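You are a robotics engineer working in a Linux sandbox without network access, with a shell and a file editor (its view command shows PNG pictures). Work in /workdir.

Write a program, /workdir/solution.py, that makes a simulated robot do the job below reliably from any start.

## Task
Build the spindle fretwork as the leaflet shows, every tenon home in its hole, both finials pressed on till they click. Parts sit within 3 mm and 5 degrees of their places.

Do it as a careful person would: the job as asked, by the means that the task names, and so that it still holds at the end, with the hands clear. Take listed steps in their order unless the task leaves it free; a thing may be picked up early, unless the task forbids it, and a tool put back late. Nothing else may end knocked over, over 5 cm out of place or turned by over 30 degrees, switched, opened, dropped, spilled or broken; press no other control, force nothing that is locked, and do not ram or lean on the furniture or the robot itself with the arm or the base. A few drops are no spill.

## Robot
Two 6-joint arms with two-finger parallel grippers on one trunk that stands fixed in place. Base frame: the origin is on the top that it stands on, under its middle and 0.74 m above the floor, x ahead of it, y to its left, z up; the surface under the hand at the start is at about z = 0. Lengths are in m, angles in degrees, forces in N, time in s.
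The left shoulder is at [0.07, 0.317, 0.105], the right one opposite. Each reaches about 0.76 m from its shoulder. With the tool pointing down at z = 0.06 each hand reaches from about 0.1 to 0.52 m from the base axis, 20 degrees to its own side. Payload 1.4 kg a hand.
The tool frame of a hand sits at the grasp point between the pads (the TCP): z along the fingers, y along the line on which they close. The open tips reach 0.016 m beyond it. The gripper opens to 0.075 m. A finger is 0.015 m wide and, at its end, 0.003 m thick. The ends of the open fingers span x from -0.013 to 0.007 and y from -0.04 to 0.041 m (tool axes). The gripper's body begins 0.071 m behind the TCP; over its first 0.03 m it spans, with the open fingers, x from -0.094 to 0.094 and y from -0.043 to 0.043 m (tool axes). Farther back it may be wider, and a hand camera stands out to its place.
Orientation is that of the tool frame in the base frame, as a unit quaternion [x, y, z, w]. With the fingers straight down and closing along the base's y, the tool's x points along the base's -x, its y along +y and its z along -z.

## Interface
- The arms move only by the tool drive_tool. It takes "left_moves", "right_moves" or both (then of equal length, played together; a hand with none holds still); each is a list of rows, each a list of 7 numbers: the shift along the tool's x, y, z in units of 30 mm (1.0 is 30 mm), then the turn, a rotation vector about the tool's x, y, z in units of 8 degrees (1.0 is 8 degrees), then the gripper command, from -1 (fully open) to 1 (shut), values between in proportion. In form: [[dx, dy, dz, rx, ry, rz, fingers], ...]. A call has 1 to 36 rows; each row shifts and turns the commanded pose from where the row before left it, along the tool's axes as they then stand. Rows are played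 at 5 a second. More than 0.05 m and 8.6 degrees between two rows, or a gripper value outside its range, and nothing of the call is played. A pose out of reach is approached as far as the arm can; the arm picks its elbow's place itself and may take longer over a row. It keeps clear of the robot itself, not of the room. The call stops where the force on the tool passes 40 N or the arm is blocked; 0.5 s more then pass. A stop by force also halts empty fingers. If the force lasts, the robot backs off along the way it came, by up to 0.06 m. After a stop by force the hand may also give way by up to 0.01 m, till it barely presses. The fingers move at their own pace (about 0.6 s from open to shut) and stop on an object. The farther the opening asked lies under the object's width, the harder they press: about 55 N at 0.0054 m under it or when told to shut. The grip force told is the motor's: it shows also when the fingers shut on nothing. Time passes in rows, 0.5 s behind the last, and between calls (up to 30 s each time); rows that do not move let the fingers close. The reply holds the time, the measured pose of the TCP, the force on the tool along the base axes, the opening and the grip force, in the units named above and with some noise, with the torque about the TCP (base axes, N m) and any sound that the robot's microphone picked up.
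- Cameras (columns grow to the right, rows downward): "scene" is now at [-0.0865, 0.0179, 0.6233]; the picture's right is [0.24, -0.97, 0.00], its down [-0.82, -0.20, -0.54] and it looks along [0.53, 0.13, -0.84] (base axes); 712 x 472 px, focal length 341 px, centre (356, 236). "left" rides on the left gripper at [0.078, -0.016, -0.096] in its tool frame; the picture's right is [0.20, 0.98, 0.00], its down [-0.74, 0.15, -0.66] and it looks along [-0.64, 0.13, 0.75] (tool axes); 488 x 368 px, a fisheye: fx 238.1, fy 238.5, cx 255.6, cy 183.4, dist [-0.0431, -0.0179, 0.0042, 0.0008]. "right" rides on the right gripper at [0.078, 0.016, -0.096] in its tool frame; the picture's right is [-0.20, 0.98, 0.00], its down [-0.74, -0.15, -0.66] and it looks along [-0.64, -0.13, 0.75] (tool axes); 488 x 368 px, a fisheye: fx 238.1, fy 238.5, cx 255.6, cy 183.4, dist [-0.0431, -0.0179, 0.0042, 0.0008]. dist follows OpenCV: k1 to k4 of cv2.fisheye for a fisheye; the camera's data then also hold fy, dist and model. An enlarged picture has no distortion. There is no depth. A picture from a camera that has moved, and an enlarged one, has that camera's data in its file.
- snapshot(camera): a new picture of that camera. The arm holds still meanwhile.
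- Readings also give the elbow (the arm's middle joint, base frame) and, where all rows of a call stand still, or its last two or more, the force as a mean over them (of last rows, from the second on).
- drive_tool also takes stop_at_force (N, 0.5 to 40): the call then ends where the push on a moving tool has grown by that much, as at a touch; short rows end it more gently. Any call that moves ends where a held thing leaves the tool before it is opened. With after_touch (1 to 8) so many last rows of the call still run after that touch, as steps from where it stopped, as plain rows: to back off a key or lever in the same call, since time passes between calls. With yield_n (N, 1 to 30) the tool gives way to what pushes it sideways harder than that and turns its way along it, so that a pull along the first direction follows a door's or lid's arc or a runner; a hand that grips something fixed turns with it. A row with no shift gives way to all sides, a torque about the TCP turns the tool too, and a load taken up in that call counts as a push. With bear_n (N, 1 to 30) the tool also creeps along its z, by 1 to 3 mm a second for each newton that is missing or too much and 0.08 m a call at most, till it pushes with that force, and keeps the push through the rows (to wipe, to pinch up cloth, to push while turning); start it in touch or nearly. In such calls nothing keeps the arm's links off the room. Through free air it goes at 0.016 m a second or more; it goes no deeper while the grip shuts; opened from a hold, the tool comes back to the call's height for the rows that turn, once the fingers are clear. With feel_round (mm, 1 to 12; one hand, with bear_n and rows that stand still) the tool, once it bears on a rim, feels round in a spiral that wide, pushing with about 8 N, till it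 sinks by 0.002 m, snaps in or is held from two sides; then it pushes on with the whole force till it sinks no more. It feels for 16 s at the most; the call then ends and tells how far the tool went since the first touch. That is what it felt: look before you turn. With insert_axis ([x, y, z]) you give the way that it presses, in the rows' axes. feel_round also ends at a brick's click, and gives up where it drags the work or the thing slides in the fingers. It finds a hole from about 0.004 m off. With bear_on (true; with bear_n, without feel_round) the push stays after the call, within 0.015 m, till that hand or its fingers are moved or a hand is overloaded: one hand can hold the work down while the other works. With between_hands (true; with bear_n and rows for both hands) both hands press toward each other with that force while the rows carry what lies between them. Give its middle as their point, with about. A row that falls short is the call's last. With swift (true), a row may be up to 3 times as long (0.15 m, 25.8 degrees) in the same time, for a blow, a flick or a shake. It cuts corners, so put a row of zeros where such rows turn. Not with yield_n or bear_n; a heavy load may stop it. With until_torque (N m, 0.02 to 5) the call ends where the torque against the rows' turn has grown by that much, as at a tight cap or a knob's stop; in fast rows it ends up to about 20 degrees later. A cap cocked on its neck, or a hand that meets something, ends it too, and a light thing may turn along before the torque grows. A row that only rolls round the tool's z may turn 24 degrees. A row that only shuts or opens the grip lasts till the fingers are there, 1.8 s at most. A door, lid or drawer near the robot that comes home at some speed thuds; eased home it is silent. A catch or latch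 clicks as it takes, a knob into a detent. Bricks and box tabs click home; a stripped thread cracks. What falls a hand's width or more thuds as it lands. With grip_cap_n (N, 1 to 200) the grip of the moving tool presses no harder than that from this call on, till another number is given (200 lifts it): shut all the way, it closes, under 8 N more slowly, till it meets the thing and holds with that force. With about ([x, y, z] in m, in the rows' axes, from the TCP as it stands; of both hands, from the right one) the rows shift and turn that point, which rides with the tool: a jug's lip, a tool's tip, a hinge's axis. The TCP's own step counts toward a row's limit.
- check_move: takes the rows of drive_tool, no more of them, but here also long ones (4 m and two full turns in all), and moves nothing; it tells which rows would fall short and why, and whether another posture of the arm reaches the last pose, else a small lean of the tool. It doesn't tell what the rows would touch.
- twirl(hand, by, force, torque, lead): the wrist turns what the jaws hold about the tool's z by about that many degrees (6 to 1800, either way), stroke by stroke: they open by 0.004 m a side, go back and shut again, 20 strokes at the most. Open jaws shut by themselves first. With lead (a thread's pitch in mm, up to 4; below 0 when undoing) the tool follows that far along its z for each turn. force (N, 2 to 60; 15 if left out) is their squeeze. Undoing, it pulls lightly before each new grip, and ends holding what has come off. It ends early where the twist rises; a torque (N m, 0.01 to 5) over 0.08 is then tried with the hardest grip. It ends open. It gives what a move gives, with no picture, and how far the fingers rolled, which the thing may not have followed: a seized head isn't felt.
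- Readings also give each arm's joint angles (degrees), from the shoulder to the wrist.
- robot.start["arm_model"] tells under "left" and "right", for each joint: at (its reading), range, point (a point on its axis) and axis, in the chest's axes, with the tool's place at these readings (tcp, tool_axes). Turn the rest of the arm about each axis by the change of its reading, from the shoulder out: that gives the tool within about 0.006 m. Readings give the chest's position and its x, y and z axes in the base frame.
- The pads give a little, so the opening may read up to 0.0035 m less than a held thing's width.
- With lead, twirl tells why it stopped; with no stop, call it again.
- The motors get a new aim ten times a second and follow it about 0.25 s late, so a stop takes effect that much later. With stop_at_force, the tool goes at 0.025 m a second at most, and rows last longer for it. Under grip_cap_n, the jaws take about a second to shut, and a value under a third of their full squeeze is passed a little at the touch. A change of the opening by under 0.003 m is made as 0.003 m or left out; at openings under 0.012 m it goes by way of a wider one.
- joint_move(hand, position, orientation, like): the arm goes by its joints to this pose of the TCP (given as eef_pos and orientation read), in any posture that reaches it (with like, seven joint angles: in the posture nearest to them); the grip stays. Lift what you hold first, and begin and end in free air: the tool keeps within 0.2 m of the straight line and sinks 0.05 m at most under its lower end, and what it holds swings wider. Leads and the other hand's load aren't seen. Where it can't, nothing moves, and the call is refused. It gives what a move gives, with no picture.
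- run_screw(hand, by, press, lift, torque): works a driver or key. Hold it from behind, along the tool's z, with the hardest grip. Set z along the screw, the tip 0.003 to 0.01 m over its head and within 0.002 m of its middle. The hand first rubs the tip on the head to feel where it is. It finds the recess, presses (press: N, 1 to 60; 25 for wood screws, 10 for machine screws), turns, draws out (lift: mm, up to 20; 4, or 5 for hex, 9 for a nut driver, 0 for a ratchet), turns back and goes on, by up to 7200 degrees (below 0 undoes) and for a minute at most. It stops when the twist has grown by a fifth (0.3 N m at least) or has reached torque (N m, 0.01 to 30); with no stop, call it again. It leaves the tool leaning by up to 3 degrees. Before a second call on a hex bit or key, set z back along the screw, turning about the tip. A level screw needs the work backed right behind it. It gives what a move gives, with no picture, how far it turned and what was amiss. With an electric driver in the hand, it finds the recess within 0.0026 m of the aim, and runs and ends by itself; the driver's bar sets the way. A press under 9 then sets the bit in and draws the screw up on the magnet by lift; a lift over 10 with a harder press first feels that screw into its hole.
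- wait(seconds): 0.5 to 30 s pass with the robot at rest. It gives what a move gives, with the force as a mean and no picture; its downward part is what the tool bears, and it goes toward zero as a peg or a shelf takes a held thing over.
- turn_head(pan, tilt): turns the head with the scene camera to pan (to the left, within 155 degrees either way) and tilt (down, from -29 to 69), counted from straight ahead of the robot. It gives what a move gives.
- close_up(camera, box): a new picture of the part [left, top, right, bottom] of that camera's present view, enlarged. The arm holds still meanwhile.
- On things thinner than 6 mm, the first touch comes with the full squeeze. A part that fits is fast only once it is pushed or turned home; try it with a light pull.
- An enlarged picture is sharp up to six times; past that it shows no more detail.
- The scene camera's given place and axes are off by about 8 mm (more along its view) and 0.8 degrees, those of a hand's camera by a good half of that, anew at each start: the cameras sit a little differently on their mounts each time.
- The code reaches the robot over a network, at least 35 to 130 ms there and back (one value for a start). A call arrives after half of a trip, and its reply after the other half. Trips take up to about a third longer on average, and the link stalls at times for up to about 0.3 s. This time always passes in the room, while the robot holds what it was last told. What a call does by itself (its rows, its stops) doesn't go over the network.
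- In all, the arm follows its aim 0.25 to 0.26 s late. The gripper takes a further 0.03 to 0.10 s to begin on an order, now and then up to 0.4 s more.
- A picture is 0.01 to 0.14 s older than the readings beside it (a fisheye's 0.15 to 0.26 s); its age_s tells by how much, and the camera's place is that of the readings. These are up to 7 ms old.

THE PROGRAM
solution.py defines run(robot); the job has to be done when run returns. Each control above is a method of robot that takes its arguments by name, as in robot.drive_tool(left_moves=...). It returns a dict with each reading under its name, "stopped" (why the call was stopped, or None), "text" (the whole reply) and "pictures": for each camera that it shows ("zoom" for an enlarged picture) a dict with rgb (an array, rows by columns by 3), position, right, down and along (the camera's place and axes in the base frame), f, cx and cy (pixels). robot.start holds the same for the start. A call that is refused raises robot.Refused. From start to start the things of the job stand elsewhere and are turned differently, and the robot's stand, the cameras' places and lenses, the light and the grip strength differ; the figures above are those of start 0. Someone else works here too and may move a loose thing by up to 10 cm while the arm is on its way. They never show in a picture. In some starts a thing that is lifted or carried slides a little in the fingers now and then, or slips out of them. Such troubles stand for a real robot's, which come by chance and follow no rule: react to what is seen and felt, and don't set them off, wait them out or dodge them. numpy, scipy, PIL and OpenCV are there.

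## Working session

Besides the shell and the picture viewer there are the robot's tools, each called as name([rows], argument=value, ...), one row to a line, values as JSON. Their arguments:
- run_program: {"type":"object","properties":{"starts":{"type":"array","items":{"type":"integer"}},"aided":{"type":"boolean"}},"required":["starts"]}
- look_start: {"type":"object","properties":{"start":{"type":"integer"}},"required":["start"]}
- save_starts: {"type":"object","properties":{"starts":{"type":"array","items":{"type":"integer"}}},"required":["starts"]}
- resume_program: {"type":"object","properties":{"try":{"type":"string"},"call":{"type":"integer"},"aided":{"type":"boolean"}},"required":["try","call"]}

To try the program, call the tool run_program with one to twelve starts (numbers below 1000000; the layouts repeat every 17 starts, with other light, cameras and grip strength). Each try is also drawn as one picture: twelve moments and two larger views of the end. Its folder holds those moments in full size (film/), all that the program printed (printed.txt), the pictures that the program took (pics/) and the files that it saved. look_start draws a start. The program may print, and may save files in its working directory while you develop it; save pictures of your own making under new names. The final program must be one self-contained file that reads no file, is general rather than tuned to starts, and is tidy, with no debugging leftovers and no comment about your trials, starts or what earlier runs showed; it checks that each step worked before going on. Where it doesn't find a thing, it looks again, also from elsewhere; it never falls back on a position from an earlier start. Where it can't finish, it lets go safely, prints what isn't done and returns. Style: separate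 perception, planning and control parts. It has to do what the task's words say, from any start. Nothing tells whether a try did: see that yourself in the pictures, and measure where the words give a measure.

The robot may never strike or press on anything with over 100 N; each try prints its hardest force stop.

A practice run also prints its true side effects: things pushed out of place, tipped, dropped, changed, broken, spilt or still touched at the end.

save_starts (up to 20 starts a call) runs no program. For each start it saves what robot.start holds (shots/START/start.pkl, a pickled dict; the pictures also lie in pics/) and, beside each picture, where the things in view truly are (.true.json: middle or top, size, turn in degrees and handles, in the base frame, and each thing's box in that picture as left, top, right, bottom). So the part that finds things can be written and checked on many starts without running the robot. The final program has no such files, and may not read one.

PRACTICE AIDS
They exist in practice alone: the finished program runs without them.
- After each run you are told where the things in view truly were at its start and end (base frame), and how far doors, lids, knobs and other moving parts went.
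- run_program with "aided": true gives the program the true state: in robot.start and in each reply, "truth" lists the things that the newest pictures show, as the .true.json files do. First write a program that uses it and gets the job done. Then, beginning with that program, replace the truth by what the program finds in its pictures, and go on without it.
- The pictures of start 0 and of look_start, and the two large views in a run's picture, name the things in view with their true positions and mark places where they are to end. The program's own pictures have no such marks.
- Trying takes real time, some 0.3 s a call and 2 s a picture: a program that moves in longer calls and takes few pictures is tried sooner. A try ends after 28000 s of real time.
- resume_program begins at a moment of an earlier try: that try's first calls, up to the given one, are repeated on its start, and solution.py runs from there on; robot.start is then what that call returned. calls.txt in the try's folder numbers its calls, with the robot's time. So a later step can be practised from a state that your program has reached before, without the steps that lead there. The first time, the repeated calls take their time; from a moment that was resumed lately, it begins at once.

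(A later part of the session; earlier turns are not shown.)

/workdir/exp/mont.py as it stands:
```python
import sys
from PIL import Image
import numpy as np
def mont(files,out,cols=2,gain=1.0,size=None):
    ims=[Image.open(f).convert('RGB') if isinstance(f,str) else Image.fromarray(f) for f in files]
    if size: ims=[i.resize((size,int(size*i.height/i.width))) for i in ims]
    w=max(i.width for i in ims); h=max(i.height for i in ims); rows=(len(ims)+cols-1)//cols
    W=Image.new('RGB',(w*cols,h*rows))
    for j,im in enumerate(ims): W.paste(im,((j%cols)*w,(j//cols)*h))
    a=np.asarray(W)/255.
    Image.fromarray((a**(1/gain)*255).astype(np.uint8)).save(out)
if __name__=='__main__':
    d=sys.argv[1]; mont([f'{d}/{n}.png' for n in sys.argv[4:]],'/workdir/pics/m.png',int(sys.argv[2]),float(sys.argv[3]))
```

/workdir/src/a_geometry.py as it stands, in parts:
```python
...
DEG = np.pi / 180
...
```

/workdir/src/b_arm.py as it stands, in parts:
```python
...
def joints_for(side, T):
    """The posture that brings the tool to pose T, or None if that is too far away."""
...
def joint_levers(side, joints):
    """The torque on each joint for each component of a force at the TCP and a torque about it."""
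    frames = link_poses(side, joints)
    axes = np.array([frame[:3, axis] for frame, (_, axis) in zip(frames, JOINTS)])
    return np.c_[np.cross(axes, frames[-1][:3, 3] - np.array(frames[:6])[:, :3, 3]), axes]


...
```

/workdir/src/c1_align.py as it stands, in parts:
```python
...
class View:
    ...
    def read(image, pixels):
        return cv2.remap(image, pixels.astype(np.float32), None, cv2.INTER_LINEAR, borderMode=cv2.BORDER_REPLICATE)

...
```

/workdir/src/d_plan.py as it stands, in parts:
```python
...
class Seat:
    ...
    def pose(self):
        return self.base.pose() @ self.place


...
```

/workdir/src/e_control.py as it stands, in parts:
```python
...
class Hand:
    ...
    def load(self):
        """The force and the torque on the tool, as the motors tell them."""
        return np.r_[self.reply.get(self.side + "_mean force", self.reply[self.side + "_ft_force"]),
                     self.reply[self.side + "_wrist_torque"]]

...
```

```bash
cd /workdir; cat src/c3_eyes.py src/d_plan.py
```

```text
# ======================================================================================
# Perception: looking at known things
# ======================================================================================

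GOOD_FIT = 0.55


def outline_points(thing, low=-1.0, high=1.0):
    """Points in the table's frame that span a thing; low and high cut it along its length."""
    shape = thing.shape
    if isinstance(shape, Bar):
        along = np.linspace(max(low, -shape.half[0]), min(high, shape.half[0]), 12)
        points = itertools.product(along, (-shape.half[1], shape.half[1]), (0, shape.size[2]))
    else:
        along = np.linspace(max(low, shape.low), min(high, shape.high), 8)
        points = [shape.radius * heading(a * np.pi / 3) + h * UP for a in range(6) for h in along]
    return carry(thing.pose(), list(points))


class Eyes:
    """Takes enlarged pictures and corrects the belief by them."""

    def __init__(self, robot, world):
        self.robot, self.world, self.belief = robot, world, world.belief

    def shoot(self, camera, points, pad=8 * MM):
        """An enlarged picture of those of the points (table frame) that the camera covers, or None."""
        points = carry(inverse(camera.pose()), points)
        points = points[camera.covers(points)]
        if not len(points):
            return None
        pixels, pad = camera.pixels(points), pad * camera.lens["f"] / np.linalg.norm(points, axis=1, keepdims=True)
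        return self.shoot_box(camera, (pixels - pad).min(0), (pixels + pad).max(0))

    def shoot_box(self, camera, low, high):
        middle, half = (low + high) / 2, np.maximum((high - low) / 2, camera.size / 16)
        box = np.r_[np.maximum(middle - half, 0), np.minimum(middle + half, camera.size)]
        picture = self.robot.close_up(camera=camera.name, box=[float(edge) for edge in box])["pictures"]["zoom"]
        view = View(picture, camera.balance)
        if camera.parent is not TABLE:
            camera.parent.moved_to(view.told @ inverse(camera.told))
        return view

    def fit(self, view, camera, thing, leeway=None):
        expected, cov = self.belief.predict(camera, thing)
        cov = cov + spread(0.3, 0.15) + (0 if leeway is None else leeway)
        return align(view, thing.shape, expected, cov, self.world.screens(camera, thing))

    def accept(self, camera, thing, fit):
        """Takes a fit into the belief, allowing for what the shapes and the edges cannot tell exactly."""
        sight = thing.shape.middle - inverse(fit.anchor)[:3, 3]
        floor = spread(0.08, 0.03 if isinstance(thing.shape, Bar) else 0.08 * 0.1 / thing.shape.reach)
        floor[:3, :3] += np.outer(sight, sight) * (0.0002 / thing.shape.reach ** 0.7) ** 2
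        soften = np.linalg.inv(np.eye(6) + fit.information @ floor)
        self.belief.fuse(camera, thing, fit.anchor, soften @ fit.information, soften @ fit.pull)

    def observe(self, view, camera, thing, leeways=()):
        """Seeks the thing where it should be, then with each leeway. True or False: seen or not. None: out of sight."""
        for leeway in (None, *leeways):
            fit = self.fit(view, camera, thing, leeway)
            if fit.edges < 25:
                return None
            if fit.quality > GOOD_FIT and fit.surprise < 25:
                if leeway is not None:
                    self.belief.loosen(thing.place, leeway)
                self.accept(camera, thing, fit)
                return True
        return False

    def look(self, camera, points, things, pad=8 * MM):
        """One picture of the points; things maps each thing to seek in it to its leeways. Tells what was seen."""
        view = self.shoot(camera, points, pad)
        return {thing: view and self.observe(view, camera, thing, leeways) for thing, leeways in things.items()}


# ======================================================================================
# Planning
# ======================================================================================

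class Trouble(Exception):
    """A step did not go as planned; it may be tried anew."""


TRAVEL_CLEARANCE = 22 * MM
BACK_OFF = 45 * MM
HOVER = 7 * MM


class Obstacles:
    """What one arm, with a given finger gap and whatever it holds, has to keep clear of."""

    def __init__(self, world, arm, gap, loaded=True, ignore=()):
        self.arm, self.gap, self.clutter = arm, gap, world.clutter
        held = [thing for thing in world.things if thing.rides_on(arm)]
        self.load = np.zeros((0, 4))
        for thing in held if loaded else ():
            balls = thing.shape.spheres()
            self.load = np.r_[self.load, np.c_[carry(relative(arm, thing), balls[:, :3]), balls[:, 3]]]
        self.solids = [(thing.shape, thing.pose()) for thing in world.things if thing not in held and thing not in ignore]
        self.solids += [(POLE, np.eye(4))] + [(other.body(), np.eye(4)) for other in world.arms.values() if other is not arm]

    def add(self, shape, T):
        self.solids.append((shape, T))
        return self

    def clearance(self, joints, table_factor=1.0):
        """The least distance to anything for each posture, up to 40 mm."""
        centres, radii = self.arm.balls_at(joints, self.gap, self.load)
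        trunk = len(LINK_BALLS[0]) + len(LINK_BALLS[1])
        hand = trunk + len(LINK_BALLS[2]) + len(LINK_BALLS[3])
        own = np.linalg.norm(centres[:, hand::3, None] - centres[:, None, :trunk], axis=3) - radii[hand::3, None] - radii[:trunk]
        centres, radii = centres[:, len(LINK_BALLS[0]) + 2:], radii[len(LINK_BALLS[0]) + 2:]
        points, radii = centres.reshape(-1, 3), np.tile(radii, len(centres))
        room = np.minimum(table_factor * (points[:, 2] - radii), 40 * MM)
        if self.clutter is not None:
            room = np.minimum(room, self.clutter.distance(points) - radii)
        for shape, T in self.solids:
            near = ((points - carry(T, shape.middle)) ** 2).sum(1) < (shape.reach + radii + 40 * MM) ** 2
            if near.any():
                room[near] = np.minimum(room[near], shape.distance(carry(inverse(T), points[near])) - radii[near])
        return np.minimum(room.reshape(len(centres), -1).min(1), own.min((1, 2)) + 5 * MM)


def joint_travel(change):
    """Roughly how far (m) the hand moves with a change of posture."""
    return np.linalg.norm(change * [0.45, 0.45, 0.4, 0.35, 0.3, 0.2], axis=-1)


def between(a, b, step):
    return np.linspace(a, b, 2 + int(joint_travel(b - a) / step))


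def find_route(obstacles, start, goal):
    """Postures from start to goal between which the arm can move freely: two random trees that grow together."""
    ends, side = np.array([start, goal]), obstacles.arm.side
    tight, least_room = obstacles.clearance(ends), min(joint_room(side, ends).min() - 0.01, 0)

    def free(a, b):
        path = between(a, b, 10 * MM)
        away = joint_travel(path[:, None] - ends)
        needed = np.minimum((tight - 1.5 * MM + 0.15 * np.maximum(away - 0.02, 0)).min(1), TRAVEL_CLEARANCE)
        return (joint_room(side, path) >= least_room).all() and (obstacles.clearance(path) >= needed).all()

    def nearest(tree, posture):
        return tree[joint_travel(np.array([branch[-1] for branch in tree]) - posture).argmin()]

    if free(start, goal):
        return [start, goal]
    rng, trees = np.random.default_rng(0), ([[start]], [[goal]])
    for attempt in range(1200):
        grown, other = trees[attempt % 2], trees[1 - attempt % 2]
        sample = start + rng.random() * (goal - start) + rng.normal((0, -12, -15, 0, 0, 0), (20, 20, 25, 25, 20, 25)) * DEG
        branch = nearest(grown, sample)
        tip = branch[-1] + (sample - branch[-1]) * min(1, rng.uniform(0.03, 0.2) / joint_travel(sample - branch[-1]))
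        if free(branch[-1], tip):
            grown.append(branch + [tip])
            if free(tip, nearest(other, tip)[-1]):
                route = grown[-1] + nearest(other, tip)[::-1]
                return shorten(route[::-1] if attempt % 2 else route, free)
    raise Trouble("no free way for the %s arm" % side)


def shorten(route, free):
    route = [route[0]] + [posture for a, b in zip(route, route[1:]) for posture in between(a, b, 0.06)[1:]]
    short, at = [route[0]], 0
    while at < len(route) - 1:
        at = next((k for k in range(len(route) - 1, at + 1, -1) if free(route[at], route[k])), at + 1)
        short.append(route[at])
    return short


class Grip:
    """A way to hold a part: a point of it (mm) lies between the pads, depth beyond the TCP; the tilt counts from its z."""

    def __init__(self, point, depth, tilt_deg, width, merit):
        self.tool = pose(rot_y(np.pi - tilt_deg * DEG), np.array(point) * MM) @ pose(p=-depth * MM * UP)
        self.width, self.merit = width * MM, merit
        self.opening = self.width + 16 * MM


def grips_for(kind):
    """A little tilt keeps the soft wrist right above the part; much tilt is for parts that lie on their side."""
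    if kind == "top rail":
        return [Grip((along, 0, 9), 9.5, tilt, 40, -abs(along) / 40 - abs(tilt) / 60)
                for along in range(-125, 126, 25) for tilt in (-32, -20, 10, 20, 32)]
    if kind == "finial":
        return [Grip((0, 0, 7), 6.5, tilt, 24, -abs(abs(tilt) - 70) / 25)
                for tilt in (-90, -80, -70, -62, 55, 60, 65, 70, 80, 90)]
    if kind == "ball":
        return [Grip((0, 0, 0), 5.5, tilt, 29, -abs(tilt - 22) / 15) for tilt in (12, 16, 20, 25, 30, 36, 55, 65, 75, 90)]
    height, width = {"post": (112, 28), "spindle": (119, 14)}.get(kind, (114, 10))
    return [Grip((0, 0, height), 0, tilt, width, -abs(tilt - 14) / 12) for tilt in (12, 16, 20, 25, 30, 38)]


def twins(kind):
    """The turns that leave a part looking the same."""
    turns = [pose(rot_z(a * DEG)) for a in range(0, 360, 180 if kind == "top rail" else 10)]
    return turns + [turn @ pose(rot_x(np.pi)) for turn in turns] if kind == "ball" else turns


def backed_off(tool, distance=BACK_OFF):
    return shifted(tool, -distance * tool[:3, 2])


def best_station(obstacles, ways):
    """Of several ways (lists of tool poses), the one with most room: (merit, its number), or None."""
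    arm, numbers, postures = obstacles.arm, [], []
    for number, way in enumerate(ways):
        joints = list(itertools.takewhile(lambda found: found is not None, map(arm.joints_at, way)))
        if len(joints) == len(way):
            numbers.append(number)
            postures.append(joints)
    if not numbers:
        return None
    postures = np.array(postures)
    room = joint_room(arm.side, postures).min(1)
    usable = room > 1 * DEG
    if not usable.any():
        return None
    numbers, postures, room = np.array(numbers)[usable], postures[usable], room[usable]
    clearance = obstacles.clearance(postures.reshape(-1, 6), 4.0).reshape(len(postures), -1).min(1)
    merit = (-6 * np.exp(-clearance / (4 * MM)) - 2 * np.exp(-room / (3 * DEG))
             - (postures[:, 0, 4] / (45 * DEG)) ** 2 - 0.4 * (postures[:, 0, 5] / (90 * DEG)) ** 2)
    merit[clearance < 1.5 * MM] = -np.inf
    return (merit.max(), numbers[merit.argmax()]) if np.isfinite(merit.max()) else None


class Seat:
    """Where a part belongs: a place on its base, entered straight from above over the length of the stroke."""

    def __init__(self, name, kind, base, place, stroke, slack=0.0):
        self.name, self.kind, self.base, self.place = name, kind, base, place
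        self.stroke, self.slack = stroke * MM, slack * MM
        self.stages = (self.stroke - 6 * MM, self.slack)

    @property
    def unknowns(self):
        return self.base.unknowns

    def pose(self):
        return self.base.pose() @ self.place


class Transfer:
    """How one arm takes a part to a seat: the grip and the tool's pose at both ends."""

    def __init__(self, arm, grip, take, leave, merit):
        self.arm, self.grip, self.take, self.leave, self.merit = arm, grip, take, leave, merit


def plan_leaving(world, arm, part, tools, gap, seat):
    """The best of some poses of the tool in the part's frame for seating the part: (merit, tool pose), or None."""
    released = shifted(seat.pose(), seat.slack * UP)
    tools = [released @ tool for tool in tools]
    obstacles = Obstacles(world, arm, gap, loaded=False, ignore=[part]).add(part.shape, released)
    ways = [[tool, backed_off(tool, BACK_OFF / 2), backed_off(tool)] for tool in tools]
    hovers = [arm.joints_at(shifted(tool, (seat.stroke - seat.slack + HOVER) * UP)) for tool in tools]
    usable = [k for k, joints in enumerate(hovers) if joints is not None and joint_room(arm.side, joints) > 2 * DEG]
    best = best_station(obstacles, [ways[k] for k in usable])
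    return best and (best[0], tools[usable[best[1]]])


def plan_transfer(world, arm, part, start, seat):
    """The best way for this arm to bring a part from the pose start to its seat, or None."""
    plans, turns = [], twins(part.kind)
    for grip in grips_for(part.kind):
        tools = [turn @ grip.tool for turn in turns]
        takes = [tool for tool in start @ np.array(tools) if tool[2, 2] < 0.1]
        obstacles = Obstacles(world, arm, grip.opening, ignore=[part]).add(part.shape, start)
        take = best_station(obstacles, [[tool, backed_off(tool, BACK_OFF / 2), backed_off(tool)] for tool in takes])
        leave = take and plan_leaving(world, arm, part, tools, grip.opening, seat)
        if leave:
            plans.append(Transfer(arm, grip, takes[take[1]], leave[1], grip.merit + take[0] + leave[0]))
    return max(plans, key=lambda plan: plan.merit, default=None)


def plan_viewpoint(world, arm, target, swing_deg, tilt_deg, distance, lowest=0.25):
    """A posture, as near to the wish as can be, in which the hand's camera sees the target ahead of the fingers."""
    eye, outward = world.cameras[arm.side].mount.value[:3, 3], target - arm_foot(arm.side)
    obstacles, choices = Obstacles(world, arm, arm.gap), []
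    for swing, tilt, away, aside in itertools.product(range(-60, 61, 15), range(15, 66, 10), np.arange(0.2, 0.6, 0.05), (0, 18)):
        R = rot_z(np.arctan2(outward[1], outward[0]) + swing * DEG) @ rot_y(np.pi - tilt * DEG)
        tool = pose(R, target - R @ (eye + away * rot_y(-(aside + 4) * DEG)[:, 2]))
        joints = arm.joints_at(tool) if tool[2, 3] >= lowest else None
        if joints is not None and joint_room(arm.side, joints) > 3 * DEG:
            wish = np.array([(swing - swing_deg) / 20, (tilt - tilt_deg) / 20, (away - distance) / 0.08, 1 - aside / 18])
            choices.append((wish @ wish, joints))
    for _, joints in sorted(choices, key=lambda choice: choice[0]):
        if obstacles.clearance(joints)[0] > 35 * MM:
            return joints
    return None
```

```bash
cd /workdir; cat src/e_control.py src/f_job.py; cat exp/mk.sh exp/blob.sh exp/dev.py exp/common.py
```

```text
# ======================================================================================
# Control
# ======================================================================================

ROW_SHIFT, ROW_TURN, MOST_ROWS = 30 * MM, 8 * DEG, 36
PARKED = np.array([115, 5, 80, 85, 0, 0]) * DEG


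def stride(a, b):
    """The size of a move between two poses, with turns counted at a hand's length."""
    change = pose_log(inverse(a) @ b)
    return max(np.linalg.norm(change[:3]), 0.25 * np.linalg.norm(change[3:]))


class Hand:
    """Moves one arm and its fingers. Poses handed to it are true poses of the tool in the table's frame."""

    def __init__(self, robot, world, side):
        self.robot, self.world, self.side = robot, world, side
        self.arm, self.camera = world.arms[side], world.cameras[side]
        self.fingers, self.reply = -1.0, robot.start

    def play(self, readings, rest=1, start=None, **options):
        """Drives from the present reading through further ones, a row each, and rests for some rows."""
        poses = [self.arm.reading() if start is None else start] + list(readings)
        changes = [pose_log(inverse(a) @ b) for a, b in zip(poses, poses[1:])] + [np.zeros(6)] * rest
        rows = [[*map(float, change / np.repeat([ROW_SHIFT, ROW_TURN], 3)), self.fingers] for change in changes]
        for first in range(0, len(rows), MOST_ROWS):
            try:
                self.reply = self.robot.drive_tool(**{self.side + "_moves": rows[first:first + MOST_ROWS]}, **options)
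            except self.robot.Refused as refusal:
                raise Trouble("a move was refused: %s" % refusal) from refusal
            for arm in self.world.arms.values():
                arm.moved_to(arm.read_tool(self.reply))
                arm.gap = self.reply[arm.side + "_finger_gap"]
            if self.reply["stopped"]:
                raise Trouble("the %s arm was stopped: %s" % (self.side, self.reply["stopped"]))

    def set_fingers(self, gap):
        order = float(np.clip(1 - 2 * gap / WIDEST_GAP, -1, 1))
        if order != self.fingers:
            self.fingers = order
            self.play([], rest=3)

    def reading_at(self, T):
        joints = self.arm.joints_at(T)
        if joints is None or joint_room(self.side, joints) < -1.5 * DEG:
            raise Trouble("the %s arm cannot reach that pose" % self.side)
        return tool_pose(self.side, joints)

    def glide(self, T, step=8 * MM, rest=1):
        """Goes straight to a pose nearby."""
        start, end = self.arm.reading(), self.reading_at(T)
        count = 1 + int(stride(start, end) / step)
        self.play([blend(start, end, k / count) for k in range(1, count + 1)], rest)

    def miss(self, T, point):
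        """How far a point that rides on the tool is from where pose T would have it."""
        return carry(self.arm.pose(), point) - carry(T, point)

    def settle(self, T, tolerance=0.7 * MM, points=((0, 0, 0),), step=8 * MM):
        """Glides to a pose and makes up for what the soft joints fall short of."""
        for _ in range(4):
            self.glide(T, step)
            if np.linalg.norm(self.miss(T, points), axis=1).max() < tolerance:
                break

    def load(self):
        """The force and the torque on the tool, as the motors tell them."""
        return np.r_[self.reply.get(self.side + "_mean force", self.reply[self.side + "_ft_force"]),
                     self.reply[self.side + "_wrist_torque"]]

    def bear(self, T, point, more):
        """Goes to a pose nearby and bears down at a point of the tool by so many newtons more than before.

        The soft joints are aimed as far beyond the pose as that load will bend them back."""
        levers, force = joint_levers(self.side, self.arm.joints), more * UP
        aim = self.arm.joints - levers @ self.load() / STIFFNESS
        change = joints_for(self.side, self.reading_at(T)) - self.arm.joints
        change -= levers @ np.r_[force, np.cross(T[:3, :3] @ point, force)] / STIFFNESS
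        poses = tool_pose(self.side, between(aim, np.clip(aim + change, LOWEST - 2 * DEG, HIGHEST + 2 * DEG), 5 * MM))
        self.play(poses[1:], 2, poses[0])

    def follow(self, route, obstacles):
        """Goes along a route of postures, slowly at its corners and where it is tight."""
        legs = [between(a, b, 3 * MM) for a, b in zip(route, route[1:])]
        path = np.concatenate([legs[0][:1]] + [leg[1:] for leg in legs])
        poses = tool_pose(self.side, path)
        way = np.r_[0, np.cumsum([stride(a, b) for a, b in zip(poses, poses[1:])])]
        corners = way[np.r_[0, np.cumsum([len(leg) - 1 for leg in legs])]]
        pace = np.clip(obstacles.clearance(path), 8 * MM, 32 * MM)
        pace = np.minimum(pace, np.sqrt((5 * MM) ** 2 + 14 * MM * np.abs(way[:, None] - corners).min(1)))
        times = np.r_[0, np.cumsum(np.diff(way) / pace[1:])]
        ticks = np.linspace(0, times[-1], 2 + int(times[-1]))[1:]
        self.play(tool_pose(self.side, np.array([np.interp(ticks, times, joint) for joint in path.T]).T))

    def travel_to(self, joints):
        if joint_travel(joints - self.arm.joints) > 5 * MM:
            obstacles = Obstacles(self.world, self.arm, self.arm.gap)
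            self.follow(find_route(obstacles, self.arm.joints, joints), obstacles)

    def travel(self, T):
        self.travel_to(joints_for(self.side, self.reading_at(T)))

    def park(self):
        joints = PARKED * [SIDES[self.side], 1, 1, 1, 1, 1]
        if joint_travel(joints - self.arm.joints) > 50 * MM:
            self.travel_to(joints)

    def rise(self):
        """From the starting pose straight up, leaning the tool as the wrist needs it, to above all parts."""
        start, wrist = self.arm.reading(), heading(self.arm.joints[0] + np.pi / 2)
        heights = np.linspace(start[2, 3], 0.27, 12)[1:]
        self.play([pose(rot_exp(-wrist * np.interp(z, (0.14, 0.27), (0, 30 * DEG))) @ start[:3, :3], [*start[:2, 3], z])
                   for z in heights])


# ======================================================================================
# The job
# ======================================================================================

ROD_HOLES = ((1, "post"), (7, "post"), (3, "spindle"), (5, "spindle"), (2, "low dowel"), (6, "low dowel"), (4, "high dowel"))
COLLARS = {"low dowel": 30, "high dowel": 72}
IN_HOLE = spread((0.2, 0.2, 0.1), (0.2, 0.2, 0.01))


def on_table(thing, shift, turn):
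    """The covariance of a thing that may have been slid (mm) and turned (degrees) on the table."""
    R = thing.pose()[:3, :3]
    return respread(spread((shift, shift, 0), (0, 0, turn)), pose(R, -R @ thing.shape.middle))


def in_fingers(thing, shift, turn):
    """The covariance of a held thing that may have slid (mm) and swivelled (degrees) between the pads."""
    return respread(spread((shift, 0.05 * shift, shift), (0.1 * turn, turn, 0.1 * turn)), thing.place.value)


class Handling:
    """Takes parts up and seats them, watching them all the way."""

    def __init__(self, robot):
        self.world = World(robot.start)
        self.belief, self.eyes = self.world.belief, Eyes(robot, self.world)
        self.hands = {side: Hand(robot, self.world, side) for side in SIDES}
        self.scene = self.world.cameras["scene"]

    def wide_view(self, hand):
        return self.eyes.shoot_box(hand.camera, hand.camera.size * (0.22, 0), hand.camera.size * (0.82, 0.66))

    def learn_arm(self, hand):
        """Finds the errors of an arm and its camera by looking at the rails and racks from several sides."""
        bars = self.world.all_of("bottom rail") + self.world.all_of("top rail") + self.world.all_of("rack")
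        wishes = [(0, 0, 35, 0.4), (0, 35, 45, 0.3), (2, 35, 45, 0.3), (1, -30, 30, 0.3), (3, -30, 45, 0.3), (0, -35, 55, 0.3)]
        for number, swing, tilt, distance in wishes:
            target = bars[number].middle()
            joints = plan_viewpoint(self.world, hand.arm, target, swing, tilt, distance)
            if joints is not None:
                hand.travel_to(joints)
                view = self.wide_view(hand)
                for bar in sorted(bars, key=lambda bar: np.linalg.norm(bar.middle() - target)):
                    self.eyes.observe(view, hand.camera, bar)

    def sight_loose(self, hand, part):
        """Checks on a part that is about to be taken."""
        base = part if part.parent is TABLE else part.parent
        things = {base: [on_table(base, 2, 2), on_table(base, 8, 6)]}
        things.setdefault(part, [spread(1, 2)])
        if not self.eyes.look(hand.camera, outline_points(part), things, 15 * MM)[part]:
            raise Trouble("the %s is not where it was" % part.kind)

    def pick(self, hand, part, plan):
        held = inverse(part.pose()) @ plan.take
        hand.set_fingers(plan.grip.opening)
        hand.travel(backed_off(plan.take))
        self.sight_loose(hand, part)
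        hand.glide(backed_off(part.pose() @ held, 18 * MM))
        self.sight_loose(hand, part)
        hand.settle(part.pose() @ held, 1 * MM, step=5 * MM)
        hand.set_fingers(0)
        if not -4.5 * MM < hand.arm.gap - plan.grip.width < 1.5 * MM:
            raise Trouble("the fingers missed the %s" % part.kind)
        base = part.parent
        self.belief.set_down(part, hand.arm, inverse(held), np.zeros((6, 6)))
        self.belief.loosen(part.place, respread(spread((1.5, 0.4, 1.5), (0.7, 2, 0.7)), part.place.value))
        hand.glide(shifted(hand.arm.pose(), 30 * MM * UP), 5 * MM)
        if base is not TABLE:
            self.belief.loosen(base.place, on_table(base, 1, 0.5))
        self.sight_held(hand, part)

    def sight_held(self, hand, part, others=None, also=None):
        things = {part: [in_fingers(part, 3, 3), in_fingers(part, 10, 8)], **(others or {})}
        points = outline_points(part) if also is None else np.r_[outline_points(part), also]
        seen = self.eyes.look(hand.camera, points, things, 15 * MM)
        if not seen[part]:
            raise Trouble("the %s is not in the fingers as it should be" % part.kind)

    def tool_for(self, hand, part, seat, height, like):
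        """The tool's pose, turned as little as can be from like, that has the held part at a height above its seat."""
        held, goal = relative(hand.arm, part), seat.pose() @ pose(p=height * UP)
        R = like[:3, :3] @ held[:3, :3]
        R = rot_onto(R[:, 2], goal[:3, 2]) @ R
        if isinstance(part.shape, Bar):
            R = rot_onto(R[:, 0], goal[:3, 0] * np.sign(R[:, 0] @ goal[:3, 0])) @ R
        return pose(R, goal[:3, 3]) @ inverse(held)

    def sight_seat(self, hand, part, seat):
        """Looks at the held part together with what it goes into."""
        rail = self.world.all_of("bottom rail")[0]
        others = {rail: [on_table(rail, 3, 2)]}
        near = [thing for thing in self.world.things if thing.rides_on(rail) and thing.kind != "ball"]
        near.sort(key=lambda thing: np.linalg.norm(thing.middle() - part.middle()))
        others.update({thing: [] for thing in near[:3]})
        self.belief.loosen(part.place, in_fingers(part, 0.3, 0.3))
        self.sight_held(hand, part, others, None if seat.base is rail else outline_points(seat.base, 0.09))
        if part.kind == "top rail":
            self.eyes.look(self.scene, np.r_[outline_points(part), outline_points(rail)], {part: [], **others, **{thing: [] for thing in near}})

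    def line_up(self, hand, part, seat, like):
        """Brings the leading points of the held part right above where they go in."""
        leads = part.shape.holes[[0, -1]] * [1, 1, 0] if isinstance(part.shape, Bar) else np.array([[0, 0, part.shape.low]])
        for attempt in range(6):
            self.sight_seat(hand, part, seat)
            aim, points = self.tool_for(hand, part, seat, seat.stroke + 4 * MM, like), carry(part.place.value, leads)
            miss = hand.miss(aim, points)
            print("  miss", miss / MM, "sd", np.sqrt(np.diag(respread(self.belief.predict(seat, part)[1], pose(p=leads[0]))))[:3] / MM)
            if attempt and np.linalg.norm(miss[:, :2], axis=1).max() < 0.9 * MM:
                break
            hand.settle(aim, 0.6 * MM, points)
        return leads

    def put(self, hand, part, seat, plan, release=True):
        aim = lambda height: self.tool_for(hand, part, seat, height, plan.leave)
        hand.travel(aim(seat.stroke + HOVER))
        leads = self.line_up(hand, part, seat, plan.leave)
        for height in seat.stages:
            hand.glide(aim(height), 3 * MM)
            print("  down", height, hand.miss(aim(height), carry(part.place.value, leads)) / MM, hand.reply[hand.side + "_ft_force"])
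        self.sight_seat(hand, part, seat)
        print("  seated", pose_log(relative(seat, part))[:3] / MM)
        if not release:
            return
        hand.set_fingers(plan.grip.opening)
        R = rot_z(np.pi) if relative(seat, part)[0, 0] < 0 else np.eye(3)
        self.belief.set_down(part, seat.base, seat.place @ pose(R), IN_HOLE)
        rail = self.world.all_of("bottom rail")[0]
        self.belief.loosen(rail.place, on_table(rail, 1, 0.5))
        hand.glide(backed_off(hand.arm.pose()))
        print("  after", self.eyes.look(hand.camera, outline_points(part), {rail: [on_table(rail, 3, 2)], part: [spread(1, 2), spread((1, 1, 6), 3)]}, 20 * MM).values())
        print("  lean", pose_log(inverse(pose(R)) @ relative(seat, part)) / np.repeat([MM, DEG], 3))
#!/bin/sh
# mk.sh eN : src + dev wrapper + experiment -> solution.py
cd /workdir; cat src/[a-z]*.py exp/dev.py > solution.py; for f in "$@"; do cat exp/$f.py >> solution.py; done; python3 -m py_compile solution.py
#!/bin/sh
# blob.sh cp.pkl -> exp/blob.py
python3 -c "
import sys,zlib,base64
open('/workdir/exp/blob.py','w').write('BLOB=%r\n'%base64.b64encode(zlib.compress(open(sys.argv[1],'rb').read())))" $1


# ---- dev wrapper ----
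import pickle, time, base64, zlib
np.set_printoptions(precision=2,suppress=True,linewidth=170)
NAMES={'wide bottom rail':'bottom rail','narrow top rail':'top rail','drilled offcut':'rack','dark end post':'post','turned spindle':'spindle','low collar dowel':'low dowel','high collar dowel':'high dowel','drilled ball':'ball','acorn finial':'finial'}
class Spy:
    calls=0; cmd=None; log=[]; quiet=False; truth=None; pics=0; cur=None
    def __init__(s,robot): s._r=robot; s.start=robot.start; s.Refused=robot.Refused; Spy.truth=robot.start.get('truth')
    def __getattr__(s,n):
        f=getattr(s._r,n)
        def g(**k):
            r=f(**k); Spy.calls+=1
            if n=='drive_tool' and 'left_moves' in k:
                if Spy.cmd is None: Spy.cmd=Arm.read_tool(type('A',(),{'side':'left'}),s._r.start)
                for row in k['left_moves']: Spy.cmd=Spy.cmd@pose_exp(np.array(row[:6])*np.repeat([ROW_SHIFT,ROW_TURN],3))
                Spy.log.append((Spy.calls,Spy.cmd,{a:b for a,b in r.items() if a.startswith('left')}))
            if r.get('truth'): Spy.truth=r['truth']
            extra=[l for l in r['text'].split('\n') if l.strip() and not l.startswith(('left_','right_','chest','head','left j','right j','clock'))]
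            if n=='drive_tool' and (r['stopped'] or any(w in r['text'].lower() for w in ('sound','click','thud','hear'))): print('   !! call',Spy.calls,extra)
            return r
        return g
def _flush():
    if Spy.cur is not None:
        n,img,txt,_=Spy.cur
        for i,t in enumerate(txt): cv2.putText(img,t,(3,12+13*i),0,0.42,(255,255,255),1,cv2.LINE_AA)
        cv2.imwrite('ov%04d.jpg'%n,img[...,::-1],[1,88]); Spy.cur=None
_shoot=Eyes.shoot_box
def shoot_box(self,camera,low,high):
    _flush(); v=_shoot(self,camera,low,high); Spy.pics+=1; open('boxes.txt','a').write('%s %s\n'%(camera.name,' '.join(map(str,[*low,*high,v.focal,*v.centre]))))
    Spy.cur=(Spy.calls,((np.clip(v.rgb,0,255)/255.)**0.75*255).astype(np.uint8).copy(),['#%d %s f%d'%(Spy.calls,camera.name,v.focal)],v); return v
Eyes.shoot_box=shoot_box
_fit=Eyes.fit
def fit(self,view,camera,thing,leeway=None):
    f=_fit(self,view,camera,thing,leeway)
    if f.edges>=25:
        d=pose_log(inverse(relative(camera,thing))@f.T); ok=f.quality>GOOD_FIT and f.surprise<25
        t='%s%s q%.2f n%d s%.0f d%.1f/%.1f'%(thing.kind,'' if leeway is None else '+',f.quality,f.edges,f.surprise,np.linalg.norm(d[:3]+np.cross(d[3:],thing.shape.middle))/MM,np.linalg.norm(d[3:])/DEG)
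        if not (ok and Spy.quiet): print('    #%d %s %s%s'%(Spy.calls,camera.name[0],t,'' if ok else ' NO'))
        if Spy.cur and Spy.cur[3] is view:
            Spy.cur[2].append(t); tr=Trace(view,thing.shape,f.T,self.world.screens(camera,thing))
            for q in tr.pixels: cv2.circle(Spy.cur[1],tuple(np.round(q*16).astype(int)),11,(0,255,0) if ok else (255,0,0),-1,cv2.LINE_AA,4)
    return f
Eyes.fit=fit
def truth_init(w,truth):
    th=[]
    for t in {(t['name'],tuple(t['centre'])):t for t in truth if t['name'] in NAMES}.values():
        kind=NAMES[t['name']]; R=rot_z(t['yaw']*DEG)
        if kind=='finial': R=R@rot_y(90*DEG)
        th.append((kind,pose(R,np.array(t['centre'])-R@SHAPES[kind].middle)))
    for sel in (lambda y:y>0.2,lambda y:y<0.2):
        rods=sorted([(kd,T) for kd,T in th if kd in RODS and sel(T[1,3])],key=lambda o:o[1][0,3])
        d=unit(rods[-1][1][:3,3]-rods[0][1][:3,3]); R=rot_z(np.arctan2(d[1],d[0]))
        rack=w.add('rack',TABLE,pose(R,(rods[0][1][:3,3]+0.099*d)*[1,1,0]),spread((2,2,.05),(.02,.02,1)))
        for j,(kd,T) in enumerate(rods): w.add(kd,rack,pose(p=SHAPES['rack'].holes[j]),IN_HOLE)
    for kd,T in th:
        if kd not in RODS:
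            if kd!='finial': T[2,3]=-getattr(SHAPES[kd],'low',0)
            t=w.add(kd,TABLE,T,spread(.05,.02 if 'rail' in kd else 0.5)); w.belief.loosen(t.place,on_table(t,2,1 if 'rail' in kd else 30 if kd=='finial' else 0))
def show_truth(*kinds):
    print('   truth',[(NAMES[t['name']],t['centre'],t['tilt'],t['yaw']) for t in Spy.truth or [] if NAMES.get(t['name']) in kinds])
def show_cal(w,side):
    a=w.arms[side]; c=w.cameras[side]; sd=np.sqrt(np.diag(w.belief.cov))
    print('   cal',side,'off',a.offsets.value/DEG,sd[a.offsets.rows]/DEG,'mount',pose_log(inverse(c.told)@c.mount.value)/np.repeat([MM,DEG],3),sd[c.mount.rows][:3]/MM)
def checkpoint(name,obj):
    for c in obj['world'].cameras.values(): c.lens={k:v for k,v in c.lens.items() if k!='rgb'}
    state={'cov':obj['world'].belief.cov}
    w=obj['world']; ref=lambda p:('t',w.things.index(p)) if isinstance(p,Thing) else ('a',p.side) if isinstance(p,Arm) else None
    state.update(values=[u.value for u in w.belief.unknowns],things=[(t.kind,ref(t.parent),w.belief.unknowns.index(t.place)) for t in w.things],
        arms={s:(a.joints,a.gap,obj['hands'][s].fingers) for s,a in w.arms.items()},cams={n:(c.lens,c.told,c.balance) for n,c in w.cameras.items()},clutter=None)
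    pickle.dump(state,open('cp_%s_%d.pkl'%(name,Spy.calls),'wb')); print('CHECKPOINT',name,Spy.calls)
def restore(robot,blob,make):
    st=pickle.loads(zlib.decompress(base64.b64decode(blob)))
    robot.start=dict(robot.start); robot.start['pictures']={n:dict(c[0],rgb=np.zeros((472,712,3) if n=='scene' else (368,488,3))) for n,c in st['cams'].items()}
    H=make(robot); w=H.world
    while len(w.belief.unknowns)<len(st['values']): w.belief.add(np.eye(4),np.eye(6))
    for u,v in zip(w.belief.unknowns,st['values']): u.value=v
    w.belief.cov=st['cov']
    for kind,ref,k in st['things']:
        t=Thing.__new__(Thing); t.kind,t.shape,t.place=kind,SHAPES[kind],w.belief.unknowns[k]; w.things.append(t)
    for t,(kind,ref,k) in zip(w.things,st['things']): t.parent=TABLE if ref is None else w.things[ref[1]] if ref[0]=='t' else w.arms[ref[1]]
    for s,(j,g,f) in st['arms'].items(): w.arms[s].joints,w.arms[s].gap,H.hands[s].fingers=j,g,f
    for n,(l,t,b) in st['cams'].items(): w.cameras[n].told,w.cameras[n].balance=t,b
    return H
def save(H,name):
    H.hands['left'].play([],1); checkpoint(name,{'world':H.world,'hands':H.hands})
def tilt_of(g): return round(180-np.degrees(np.arctan2(g.tool[0,2],g.tool[2,2]))%360)
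def refresh(H,kind):
    w=H.world; H.robot=H.eyes.robot; H.robot.snapshot(camera='scene')
    for t in [t for t in w.all_of(kind) if t.parent is TABLE]: w.forget(t)
    for t in Spy.truth:
        if NAMES.get(t['name'])==kind and t['centre'][2]<0.02:
            R=rot_z(t['yaw']*DEG)@rot_y(90*DEG if kind=='finial' else 0); T=pose(R,np.array(t['centre'])-R@SHAPES[kind].middle)
            th=w.add(kind,TABLE,T,spread(.05,.02 if 'rail' in kind else 0.5)); w.belief.loosen(th.place,on_table(th,2,1 if 'rail' in kind else 3 if kind=='finial' else 0))
def do(H,seat,sides=('left',),release=True):
    w=H.world; rail=w.all_of('bottom rail')[0]
    for attempt in range(2):
        plans=[(plan_transfer(w,w.arms[s],p,p.pose(),seat),p) for p in w.all_of(seat.kind) if not p.rides_on(rail) for s in sides]
        plan,part=max([p for p in plans if p[0]],key=lambda p:p[0].merit); L=H.hands[plan.arm.side]
        print('PART',seat.name,seat.kind,'tilt',tilt_of(plan.grip),plan.grip.tool[:3,3]/MM,'call',Spy.calls)
        try: H.pick(L,part,plan); break
        except Trouble as t:
            print('TROUBLE',t); L.set_fingers(plan.grip.opening); L.glide(backed_off(L.arm.pose())); refresh(H,seat.kind)
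    else: raise Trouble('no pick')
    print('  gap',L.arm.gap,'inhand',pose_log(inverse(part.place.value)@inverse(plan.grip.tool))[:3]/MM)
    H.put(L,part,seat,plan,release); show_truth(seat.kind,'bottom rail'); return part,plan
def rod_at(w,hole):
    rail=w.all_of('bottom rail')[0]
    return next(t for t in w.things if t.parent is rail and np.linalg.norm(t.place.value[:3,3]-rail.shape.holes[hole-1])<0.01)
```

```bash
cd /workdir; cat exp/e18.py exp/e17.py exp/e15.py exp/e11.py exp/e12.py exp/e13.py; ls runs; python3 -c "
import pickle,numpy as np
np.set_printoptions(precision=3,suppress=True,linewidth=170)
L=pickle.load(open('runs/018_start0/log.pkl','rb'))
for c,cmd,r in L: print(c,cmd[:3,3],r['left_eef_pos'],r['left_ft_force'],r.get('left_mean force'),r['left_wrist_torque'])
"
```

```text
def run(robot):
    robot=Spy(robot); H=restore(robot,BLOB,Handling); Spy.calls=374; w=H.world
    try:
        L=H.hands['left']; rail=w.all_of('bottom rail')[0]; post=rod_at(w,1); part=[t for t in w.things if t.parent is post][0]
        seat=Seat('finial','finial',post,pose(p=.148*UP),12); best=[]
        for tilt in (8,12,16,20,25,30):
            g=Grip((0,0,20),0,tilt,24,0); tools=[part.pose()@t@g.tool for t in twins('finial')]
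            b=best_station(Obstacles(w,L.arm,g.opening,ignore=[]),[[t,backed_off(t,.02),backed_off(t,.03)] for t in tools])
            if b: print(tilt,b[0],L.arm.joints_at(tools[b[1]])/DEG); best.append((tilt,g,tools[b[1]]))
        tilt,g,tool=best[0]; held=inverse(part.pose())@tool
        L.set_fingers(g.opening); L.travel(backed_off(tool,.03)); H.eyes.look(L.camera,outline_points(part),{part:[spread(1,1)],part.parent:[],w.all_of('top rail')[0]:[]},20*MM)
        L.settle(part.pose()@held,0.7*MM,step=4*MM); L.set_fingers(0); print('gap',L.arm.gap,L.load())
        T=L.arm.pose(); pt=np.zeros(3)
        for k in range(14):
            L.bear(shifted(T,UP*(L.arm.pose()[2,3]-T[2,3])),pt,3.0); print(k,L.miss(T,pt)/MM,pose_log(inverse(T)@L.arm.pose())[3:]/DEG,L.load(),L.arm.joints[3]/DEG)
            if 'click' in L.reply['text'].lower(): print(L.reply['text']); break
            if L.load()[2]>33: break
        robot.snapshot(camera='left'); show_truth('finial')
        L.bear(L.arm.pose(),pt,-L.load()[2]); print(L.miss(T,pt)/MM,L.load())
        L.set_fingers(g.opening); L.glide(backed_off(L.arm.pose(),.03)); robot.snapshot(camera='left'); show_truth('finial'); print(L.reply.keys())
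    except Trouble as t: print('TROUBLE',t)
    _flush(); pickle.dump(Spy.log,open('log.pkl','wb'))
def run(robot):
    robot=Spy(robot); H=restore(robot,BLOB,Handling); Spy.calls=337; w=H.world; Spy.quiet=False
    try:
        L=H.hands['left']; rail=w.all_of('bottom rail')[0]; L.park(); refresh(H,'finial')
        for hole in (1,7):
            seat=Seat('finial %d'%hole,'finial',rod_at(w,hole),pose(p=.148*UP),12,7); seat.stages=(.009,.007)
            part,plan=do(H,seat,release=False)
            for h in (.006,.005,.004,.003,.002,.001,0):
                aim=H.tool_for(L,part,seat,h,plan.leave); L.glide(aim,2*MM,2); print('  h',h,L.miss(aim,part.place.value[:3,3])/MM,L.load())
            H.sight_seat(L,part,seat); print('  at',pose_log(relative(seat,part))[:3]/MM); show_truth('finial')
            L.set_fingers(plan.grip.opening); w.belief.hand_over(part,seat.base); w.belief.loosen(part.place,spread((.3,.3,2),2))
            L.glide(backed_off(L.arm.pose())); H.eyes.look(L.camera,outline_points(part),{part:[]},20*MM); print('  free',pose_log(relative(seat,part))[:3]/MM); show_truth('finial')
            save(H,'fin%d'%hole)
    except Trouble as t: print('TROUBLE',t)
    _flush()
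def run(robot):
    robot=Spy(robot); H=restore(robot,BLOB,Handling); Spy.calls=223; w=H.world; t0=time.process_time()
    try:
        L=H.hands['left']; rail=w.all_of('bottom rail')[0]; rod=rod_at(w,4); c=72
        seat=Seat('ball','ball',rod,pose(p=(c+13)*MM*UP),143-c); part=[t for t in w.things if t.parent is L.arm][0]; like=L.arm.pose(); pt=part.place.value[:3,3]
        yaw=0
        aim=lambda h:H.tool_for(L,part,seat,(h-c-13)*MM,pose(rot_z(yaw*DEG))@like)
        h=154
        for k in range(70):
            if h<146: yaw+=2.5 if yaw<60 else 0
            L.glide(aim(h),3*MM,2); m=L.miss(aim(h),pt)/MM; F=L.reply['left_mean force']; tr=''
            if k%3==2 and h<146:
                robot.snapshot(camera='left'); tr=[(t['tilt'],t['yaw']) for t in Spy.truth if t['name'] in('high collar dowel','drilled ball') and t['centre'][2]>.05]
            print('h %.0f y %.0f F %.1f'%(h+m[2],yaw,F[2]),tr)
            if F[2]>30 or h<99: break
            h=h+m[2]-2
        L.set_fingers(.044); L.play([],3); robot.snapshot(camera='left'); show_truth('ball','high dowel')
    except Trouble as t: print('TROUBLE',t)
def run(robot):
    robot=Spy(robot); H=Handling(robot); w=H.world; truth_init(w,Spy.truth); t0=time.process_time()
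    lf=w.add('rack',TABLE,np.eye(4),spread(.01,.01)); w.things.pop()
    try:
        for h in H.hands.values(): h.rise()
        for h in H.hands.values(): h.park()
        for b in w.all_of('bottom rail','top rail','rack'): H.eyes.look(H.scene,outline_points(b),{b:[]},30*MM)
        L=H.hands['left']; H.learn_arm(L); show_cal(w,'left')
        rail=w.all_of('bottom rail')[0]
        for hole,kind in ROD_HOLES: do(H,Seat('hole %d'%hole,kind,rail,pose(p=rail.shape.holes[hole-1]),19))
        save(H,'rods')
        for hole in (2,4,6):
            rod=rod_at(w,hole); c=COLLARS[rod.kind]
            do(H,Seat('ball %d'%hole,'ball',rod,pose(p=(c+12.6)*MM*UP),143-c,max(0,94-c-12.6)))
        save(H,'balls')
        seat=Seat('top','top rail',rail,pose(p=.154*UP),30); seat.stages=(.024,.016,.007,0)
        do(H,seat)
        save(H,'top'); L.park(); robot.snapshot(camera='scene'); show_truth('top rail')
        show_cal(w,'left')
    except Trouble as t: print('TROUBLE',t)
    _flush(); print('cpu',time.process_time()-t0,'pics',Spy.pics,'calls',Spy.calls)
def run(robot):
    robot=Spy(robot); H=restore(robot,BLOB,Handling); Spy.calls=200; w=H.world; t0=time.process_time()
    try:
        L=H.hands['left']; rail=w.all_of('bottom rail')[0]; refresh(H,'ball')
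        for hole in (2,4,6):
            rod=rod_at(w,hole); c=COLLARS[rod.kind]
            do(H,Seat('ball %d'%hole,'ball',rod,pose(p=(c+13)*MM*UP),143-c,max(0,94-c-13)))
        save(H,'balls')
        seat=Seat('top','top rail',rail,pose(p=.154*UP),30); seat.stages=(.024,.016,.007,0)
        do(H,seat)
        save(H,'top'); L.park(); robot.snapshot(camera='scene'); show_truth('top rail')
        show_cal(w,'left')
    except Trouble as t: print('TROUBLE',t)
    _flush(); print('cpu',time.process_time()-t0,'pics',Spy.pics,'calls',Spy.calls)
def run(robot):
    robot=Spy(robot); H=restore(robot,BLOB,Handling); Spy.calls=200; w=H.world; t0=time.process_time()
    try:
        L=H.hands['left']; rail=w.all_of('bottom rail')[0]; refresh(H,'ball')
        for hole,hh in ((2,152),(4,152),(6,154)):
            rod=rod_at(w,hole); c=COLLARS[rod.kind]
            seat=Seat('ball %d'%hole,'ball',rod,pose(p=(c+13)*MM*UP),143-c,max(0,98-c-13)); seat.stages=((hh-c-13)*MM,)
            part,plan=do(H,seat,release=False)
            L.set_fingers(plan.grip.opening)
            w.belief.set_down(part,rod,seat.place,IN_HOLE); L.glide(backed_off(L.arm.pose())); robot.snapshot(camera='left'); show_truth('ball',rod.kind)
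        save(H,'balls')
    except Trouble as t: print('TROUBLE',t)
    _flush()
002_start0
003_start0
004_start0
005_start0
006_start0
007_start0
008_start0
009_start0
010_start0
011_start0
012_start0
013_start0
014_start0
015_start0
016_start0
017_start0
018_start0
375 [0.305 0.359 0.218] [0.3057, 0.3584, 0.2183] [0.1, -0.4, 0.7] None [-0.02, -0.01, 0.01]
377 [0.308 0.362 0.19 ] [0.3082, 0.3613, 0.1897] [0.0, -0.2, 0.6] None [0.02, -0.08, 0.07]
378 [0.309 0.361 0.191] [0.3083, 0.3603, 0.1909] [0.5, -0.3, 0.4] None [0.02, 0.04, 0.01]
379 [0.309 0.362 0.191] [0.3092, 0.3606, 0.1908] [-1.3, -0.2, -1.2] None [0.0, -0.02, 0.0]
380 [0.309 0.362 0.191] [0.3092, 0.3606, 0.1908] [-0.3, -0.3, 0.4] [-0.33, -0.28, 0.03] [-0.01, -0.03, 0.04]
381 [0.308 0.362 0.186] [0.3091, 0.3605, 0.1897] [0.8, 0.8, 11.1] [0.54, -0.31, 11.6] [0.0, -0.01, 0.02]
382 [0.307 0.362 0.182] [0.3087, 0.3604, 0.1879] [0.1, -0.6, 18.1] [0.21, -0.61, 18.88] [-0.03, -0.07, 0.02]
383 [0.306 0.361 0.178] [0.3094, 0.3607, 0.185] [-0.2, -0.4, 21.6] [-0.48, -0.18, 21.98] [0.02, -0.09, -0.01]
384 [0.305 0.361 0.173] [0.3085, 0.3605, 0.1825] [-1.0, 0.0, 29.2] [0.07, -0.08, 29.2] [0.02, -0.1, 0.03]
385 [0.304 0.361 0.169] [0.3094, 0.3609, 0.1869] [-1.6, -0.3, 16.0] [0.34, -2.29, 43.28] [-0.05, -0.15, -0.02]
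```

View /workdir/start0/pics/000_scene.png

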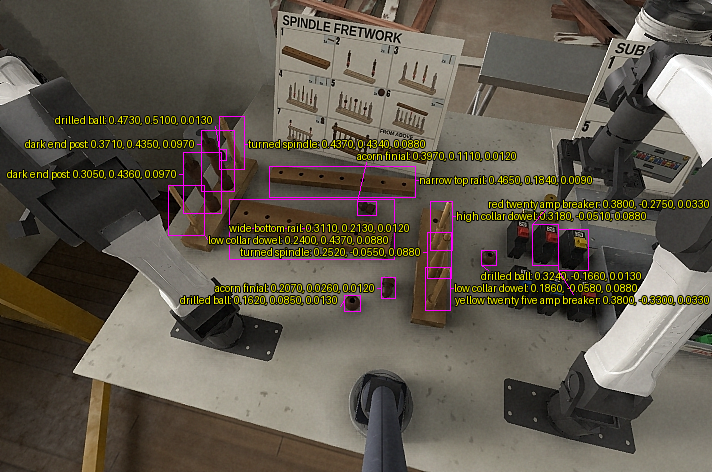

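```bash
cd /workdir; cat exp/lib.py; cat > exp/k1.py <<'E'
import glob,pickle
src=''.join(open(f).read() for f in sorted(glob.glob('/workdir/src/[a-z]*.py'))); exec(src)
np.set_printoptions(precision=3,suppress=True,linewidth=170)
L=pickle.load(open('/workdir/runs/018_start0/log.pkl','rb'))
for c,cmd,r in L:
    T=pose(Rotation.from_quat(r['left_orientation']).as_matrix(),r['left_eef_pos'])
    q=joints_for('left',T); qc=joints_for('left',cmd); W=np.r_[r.get('left_mean force',r['left_ft_force']),r['left_wrist_torque']]
    print(c,(q-qc)/DEG,joint_levers('left',q)@W)
print(q/DEG)
E
python3 exp/k1.py; grep -n "" runs/018_start0/printed.txt | head -40
```

```text
import glob,pickle,json,sys,numpy as np
sys.path.insert(0,'/workdir/exp')
from mont import mont
from PIL import Image
np.set_printoptions(precision=4,suppress=True,linewidth=170)
exec(compile(''.join(open(f).read() for f in sorted(glob.glob('/workdir/src/[a-z]*.py'))),'/workdir/solution.py','exec'),globals())
def load(path):
    if path.endswith('.pkl'): return pickle.load(open(path,'rb'))['pic']
    p={k:(np.array(v) if isinstance(v,list) else v) for k,v in json.load(open(path[:-4]+'.json')).items()}
    p['rgb']=np.asarray(Image.open(path).convert('RGB')); return p
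def canvas(view): return ((np.clip(view.rgb,0,255)/255.)**0.75*255).astype(np.uint8).copy()
def paint(img,view,shape,T,screens=(),col=None):
    t=Trace(view,shape,T,screens)
    for q,k in zip(t.pixels,t.kinds): cv2.circle(img,tuple(np.round(q*16).astype(int)),12,col or [(0,255,0),(0,200,255),(255,255,0)][k],-1,cv2.LINE_AA,4)
    return img
375 [-0.12   0.047 -0.22   0.027  0.039 -0.644] [-0.094 -0.167 -0.175 -0.011  0.089 -0.033]
377 [-0.049  0.256 -0.199  0.188 -0.033 -0.568] [ 0.02  -0.228 -0.22  -0.071  0.021 -0.078]
378 [-0.215  0.026 -0.027  0.182 -0.125 -0.391] [-0.095 -0.025 -0.138 -0.068  0.038 -0.023]
379 [-0.316 -0.017 -0.009  0.145 -0.247 -0.618] [ 0.029  0.152  0.509  0.304 -0.017  0.01 ]
380 [-0.316 -0.017 -0.009  0.145 -0.247 -0.618] [-0.01  -0.067  0.035  0.068  0.041 -0.05 ]
381 [-0.257 -0.385 -0.424  0.029 -0.088 -0.588] [-0.09  -2.713 -2.938 -0.141  0.091 -0.043]
382 [-0.191 -0.921 -0.482 -0.239  0.085 -0.557] [-0.144 -4.51  -4.715 -0.109  0.181 -0.061]
383 [-0.116 -0.803 -0.908 -0.21   0.213 -0.506] [-0.026 -5.335 -5.368  0.046  0.05   0.006]
384 [-0.116 -1.245 -0.952 -0.386  0.245 -0.504] [ 0.006 -6.982 -7.32  -0.155  0.056 -0.038]
385 [-0.101 -2.218 -2.026 -0.226  0.232 -0.489] [ -0.612 -10.397 -10.944  -0.353   0.527  -0.106]
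[14.021 -3.04  92.456 78.765 -0.949 -5.336]
1:12 -3.3188511263379192 [13.89 -2.35 91.38 79.22 -1.23 -5.29]
2:16 -2.3740055774535938 [13.54 -5.99 95.06 75.22 -1.84 -5.48]
3:20 -1.9946556654554886 [ 12.63  -9.24  98.36  72.03  -5.94 -15.64]
4:25 -1.708823747582298 [ 11.47 -13.57 102.83  67.22  -7.92 -16.1 ]
5:30 -1.4666905035004851 [ 12.07 -18.68 108.1   61.06  -4.34  -5.95]
6:    #376 l finial q0.79 n182 s13 d3.7/1.4
7:    #376 l top rail q0.92 n86 s9 d1.4/0.5
8:gap 0.0223 [-0.33 -0.28  0.03 -0.01 -0.03  0.04]
9:0 [-0.1  -0.09 -1.13] [ 0.06  0.25 -0.  ] [ 0.54 -0.31 11.6   0.   -0.01  0.02] 80.44120510879728
10:   !! call 382 ['heard: snap']
11:1 [-0.49 -0.19 -2.93] [ 0.06  0.25 -0.  ] [ 0.21 -0.61 18.88 -0.03 -0.07  0.02] 80.0259229940443
12:2 [ 0.23  0.11 -5.89] [-0.05  0.82  0.04] [-0.48 -0.18 21.98  0.02 -0.09 -0.01] 79.90793685569801
13:3 [-0.67 -0.1  -8.34] [-0.08  0.35  0.02] [ 0.07 -0.08 29.2   0.02 -0.1   0.03] 78.87929659877898
14:   !! call 385 ['stops so far: 1, the hardest at 43 N', 'stopped in row 4 (left hand): the force on the tool passed its limit at 43 N (the readings are from after the stop); the commanded pose is now the measured one']
15:TROUBLE the left arm was stopped: stopped in row 4 (left hand): the force on the tool passed its limit at 43 N (the readings are from after the stop); the commanded pose is now the measured one
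```

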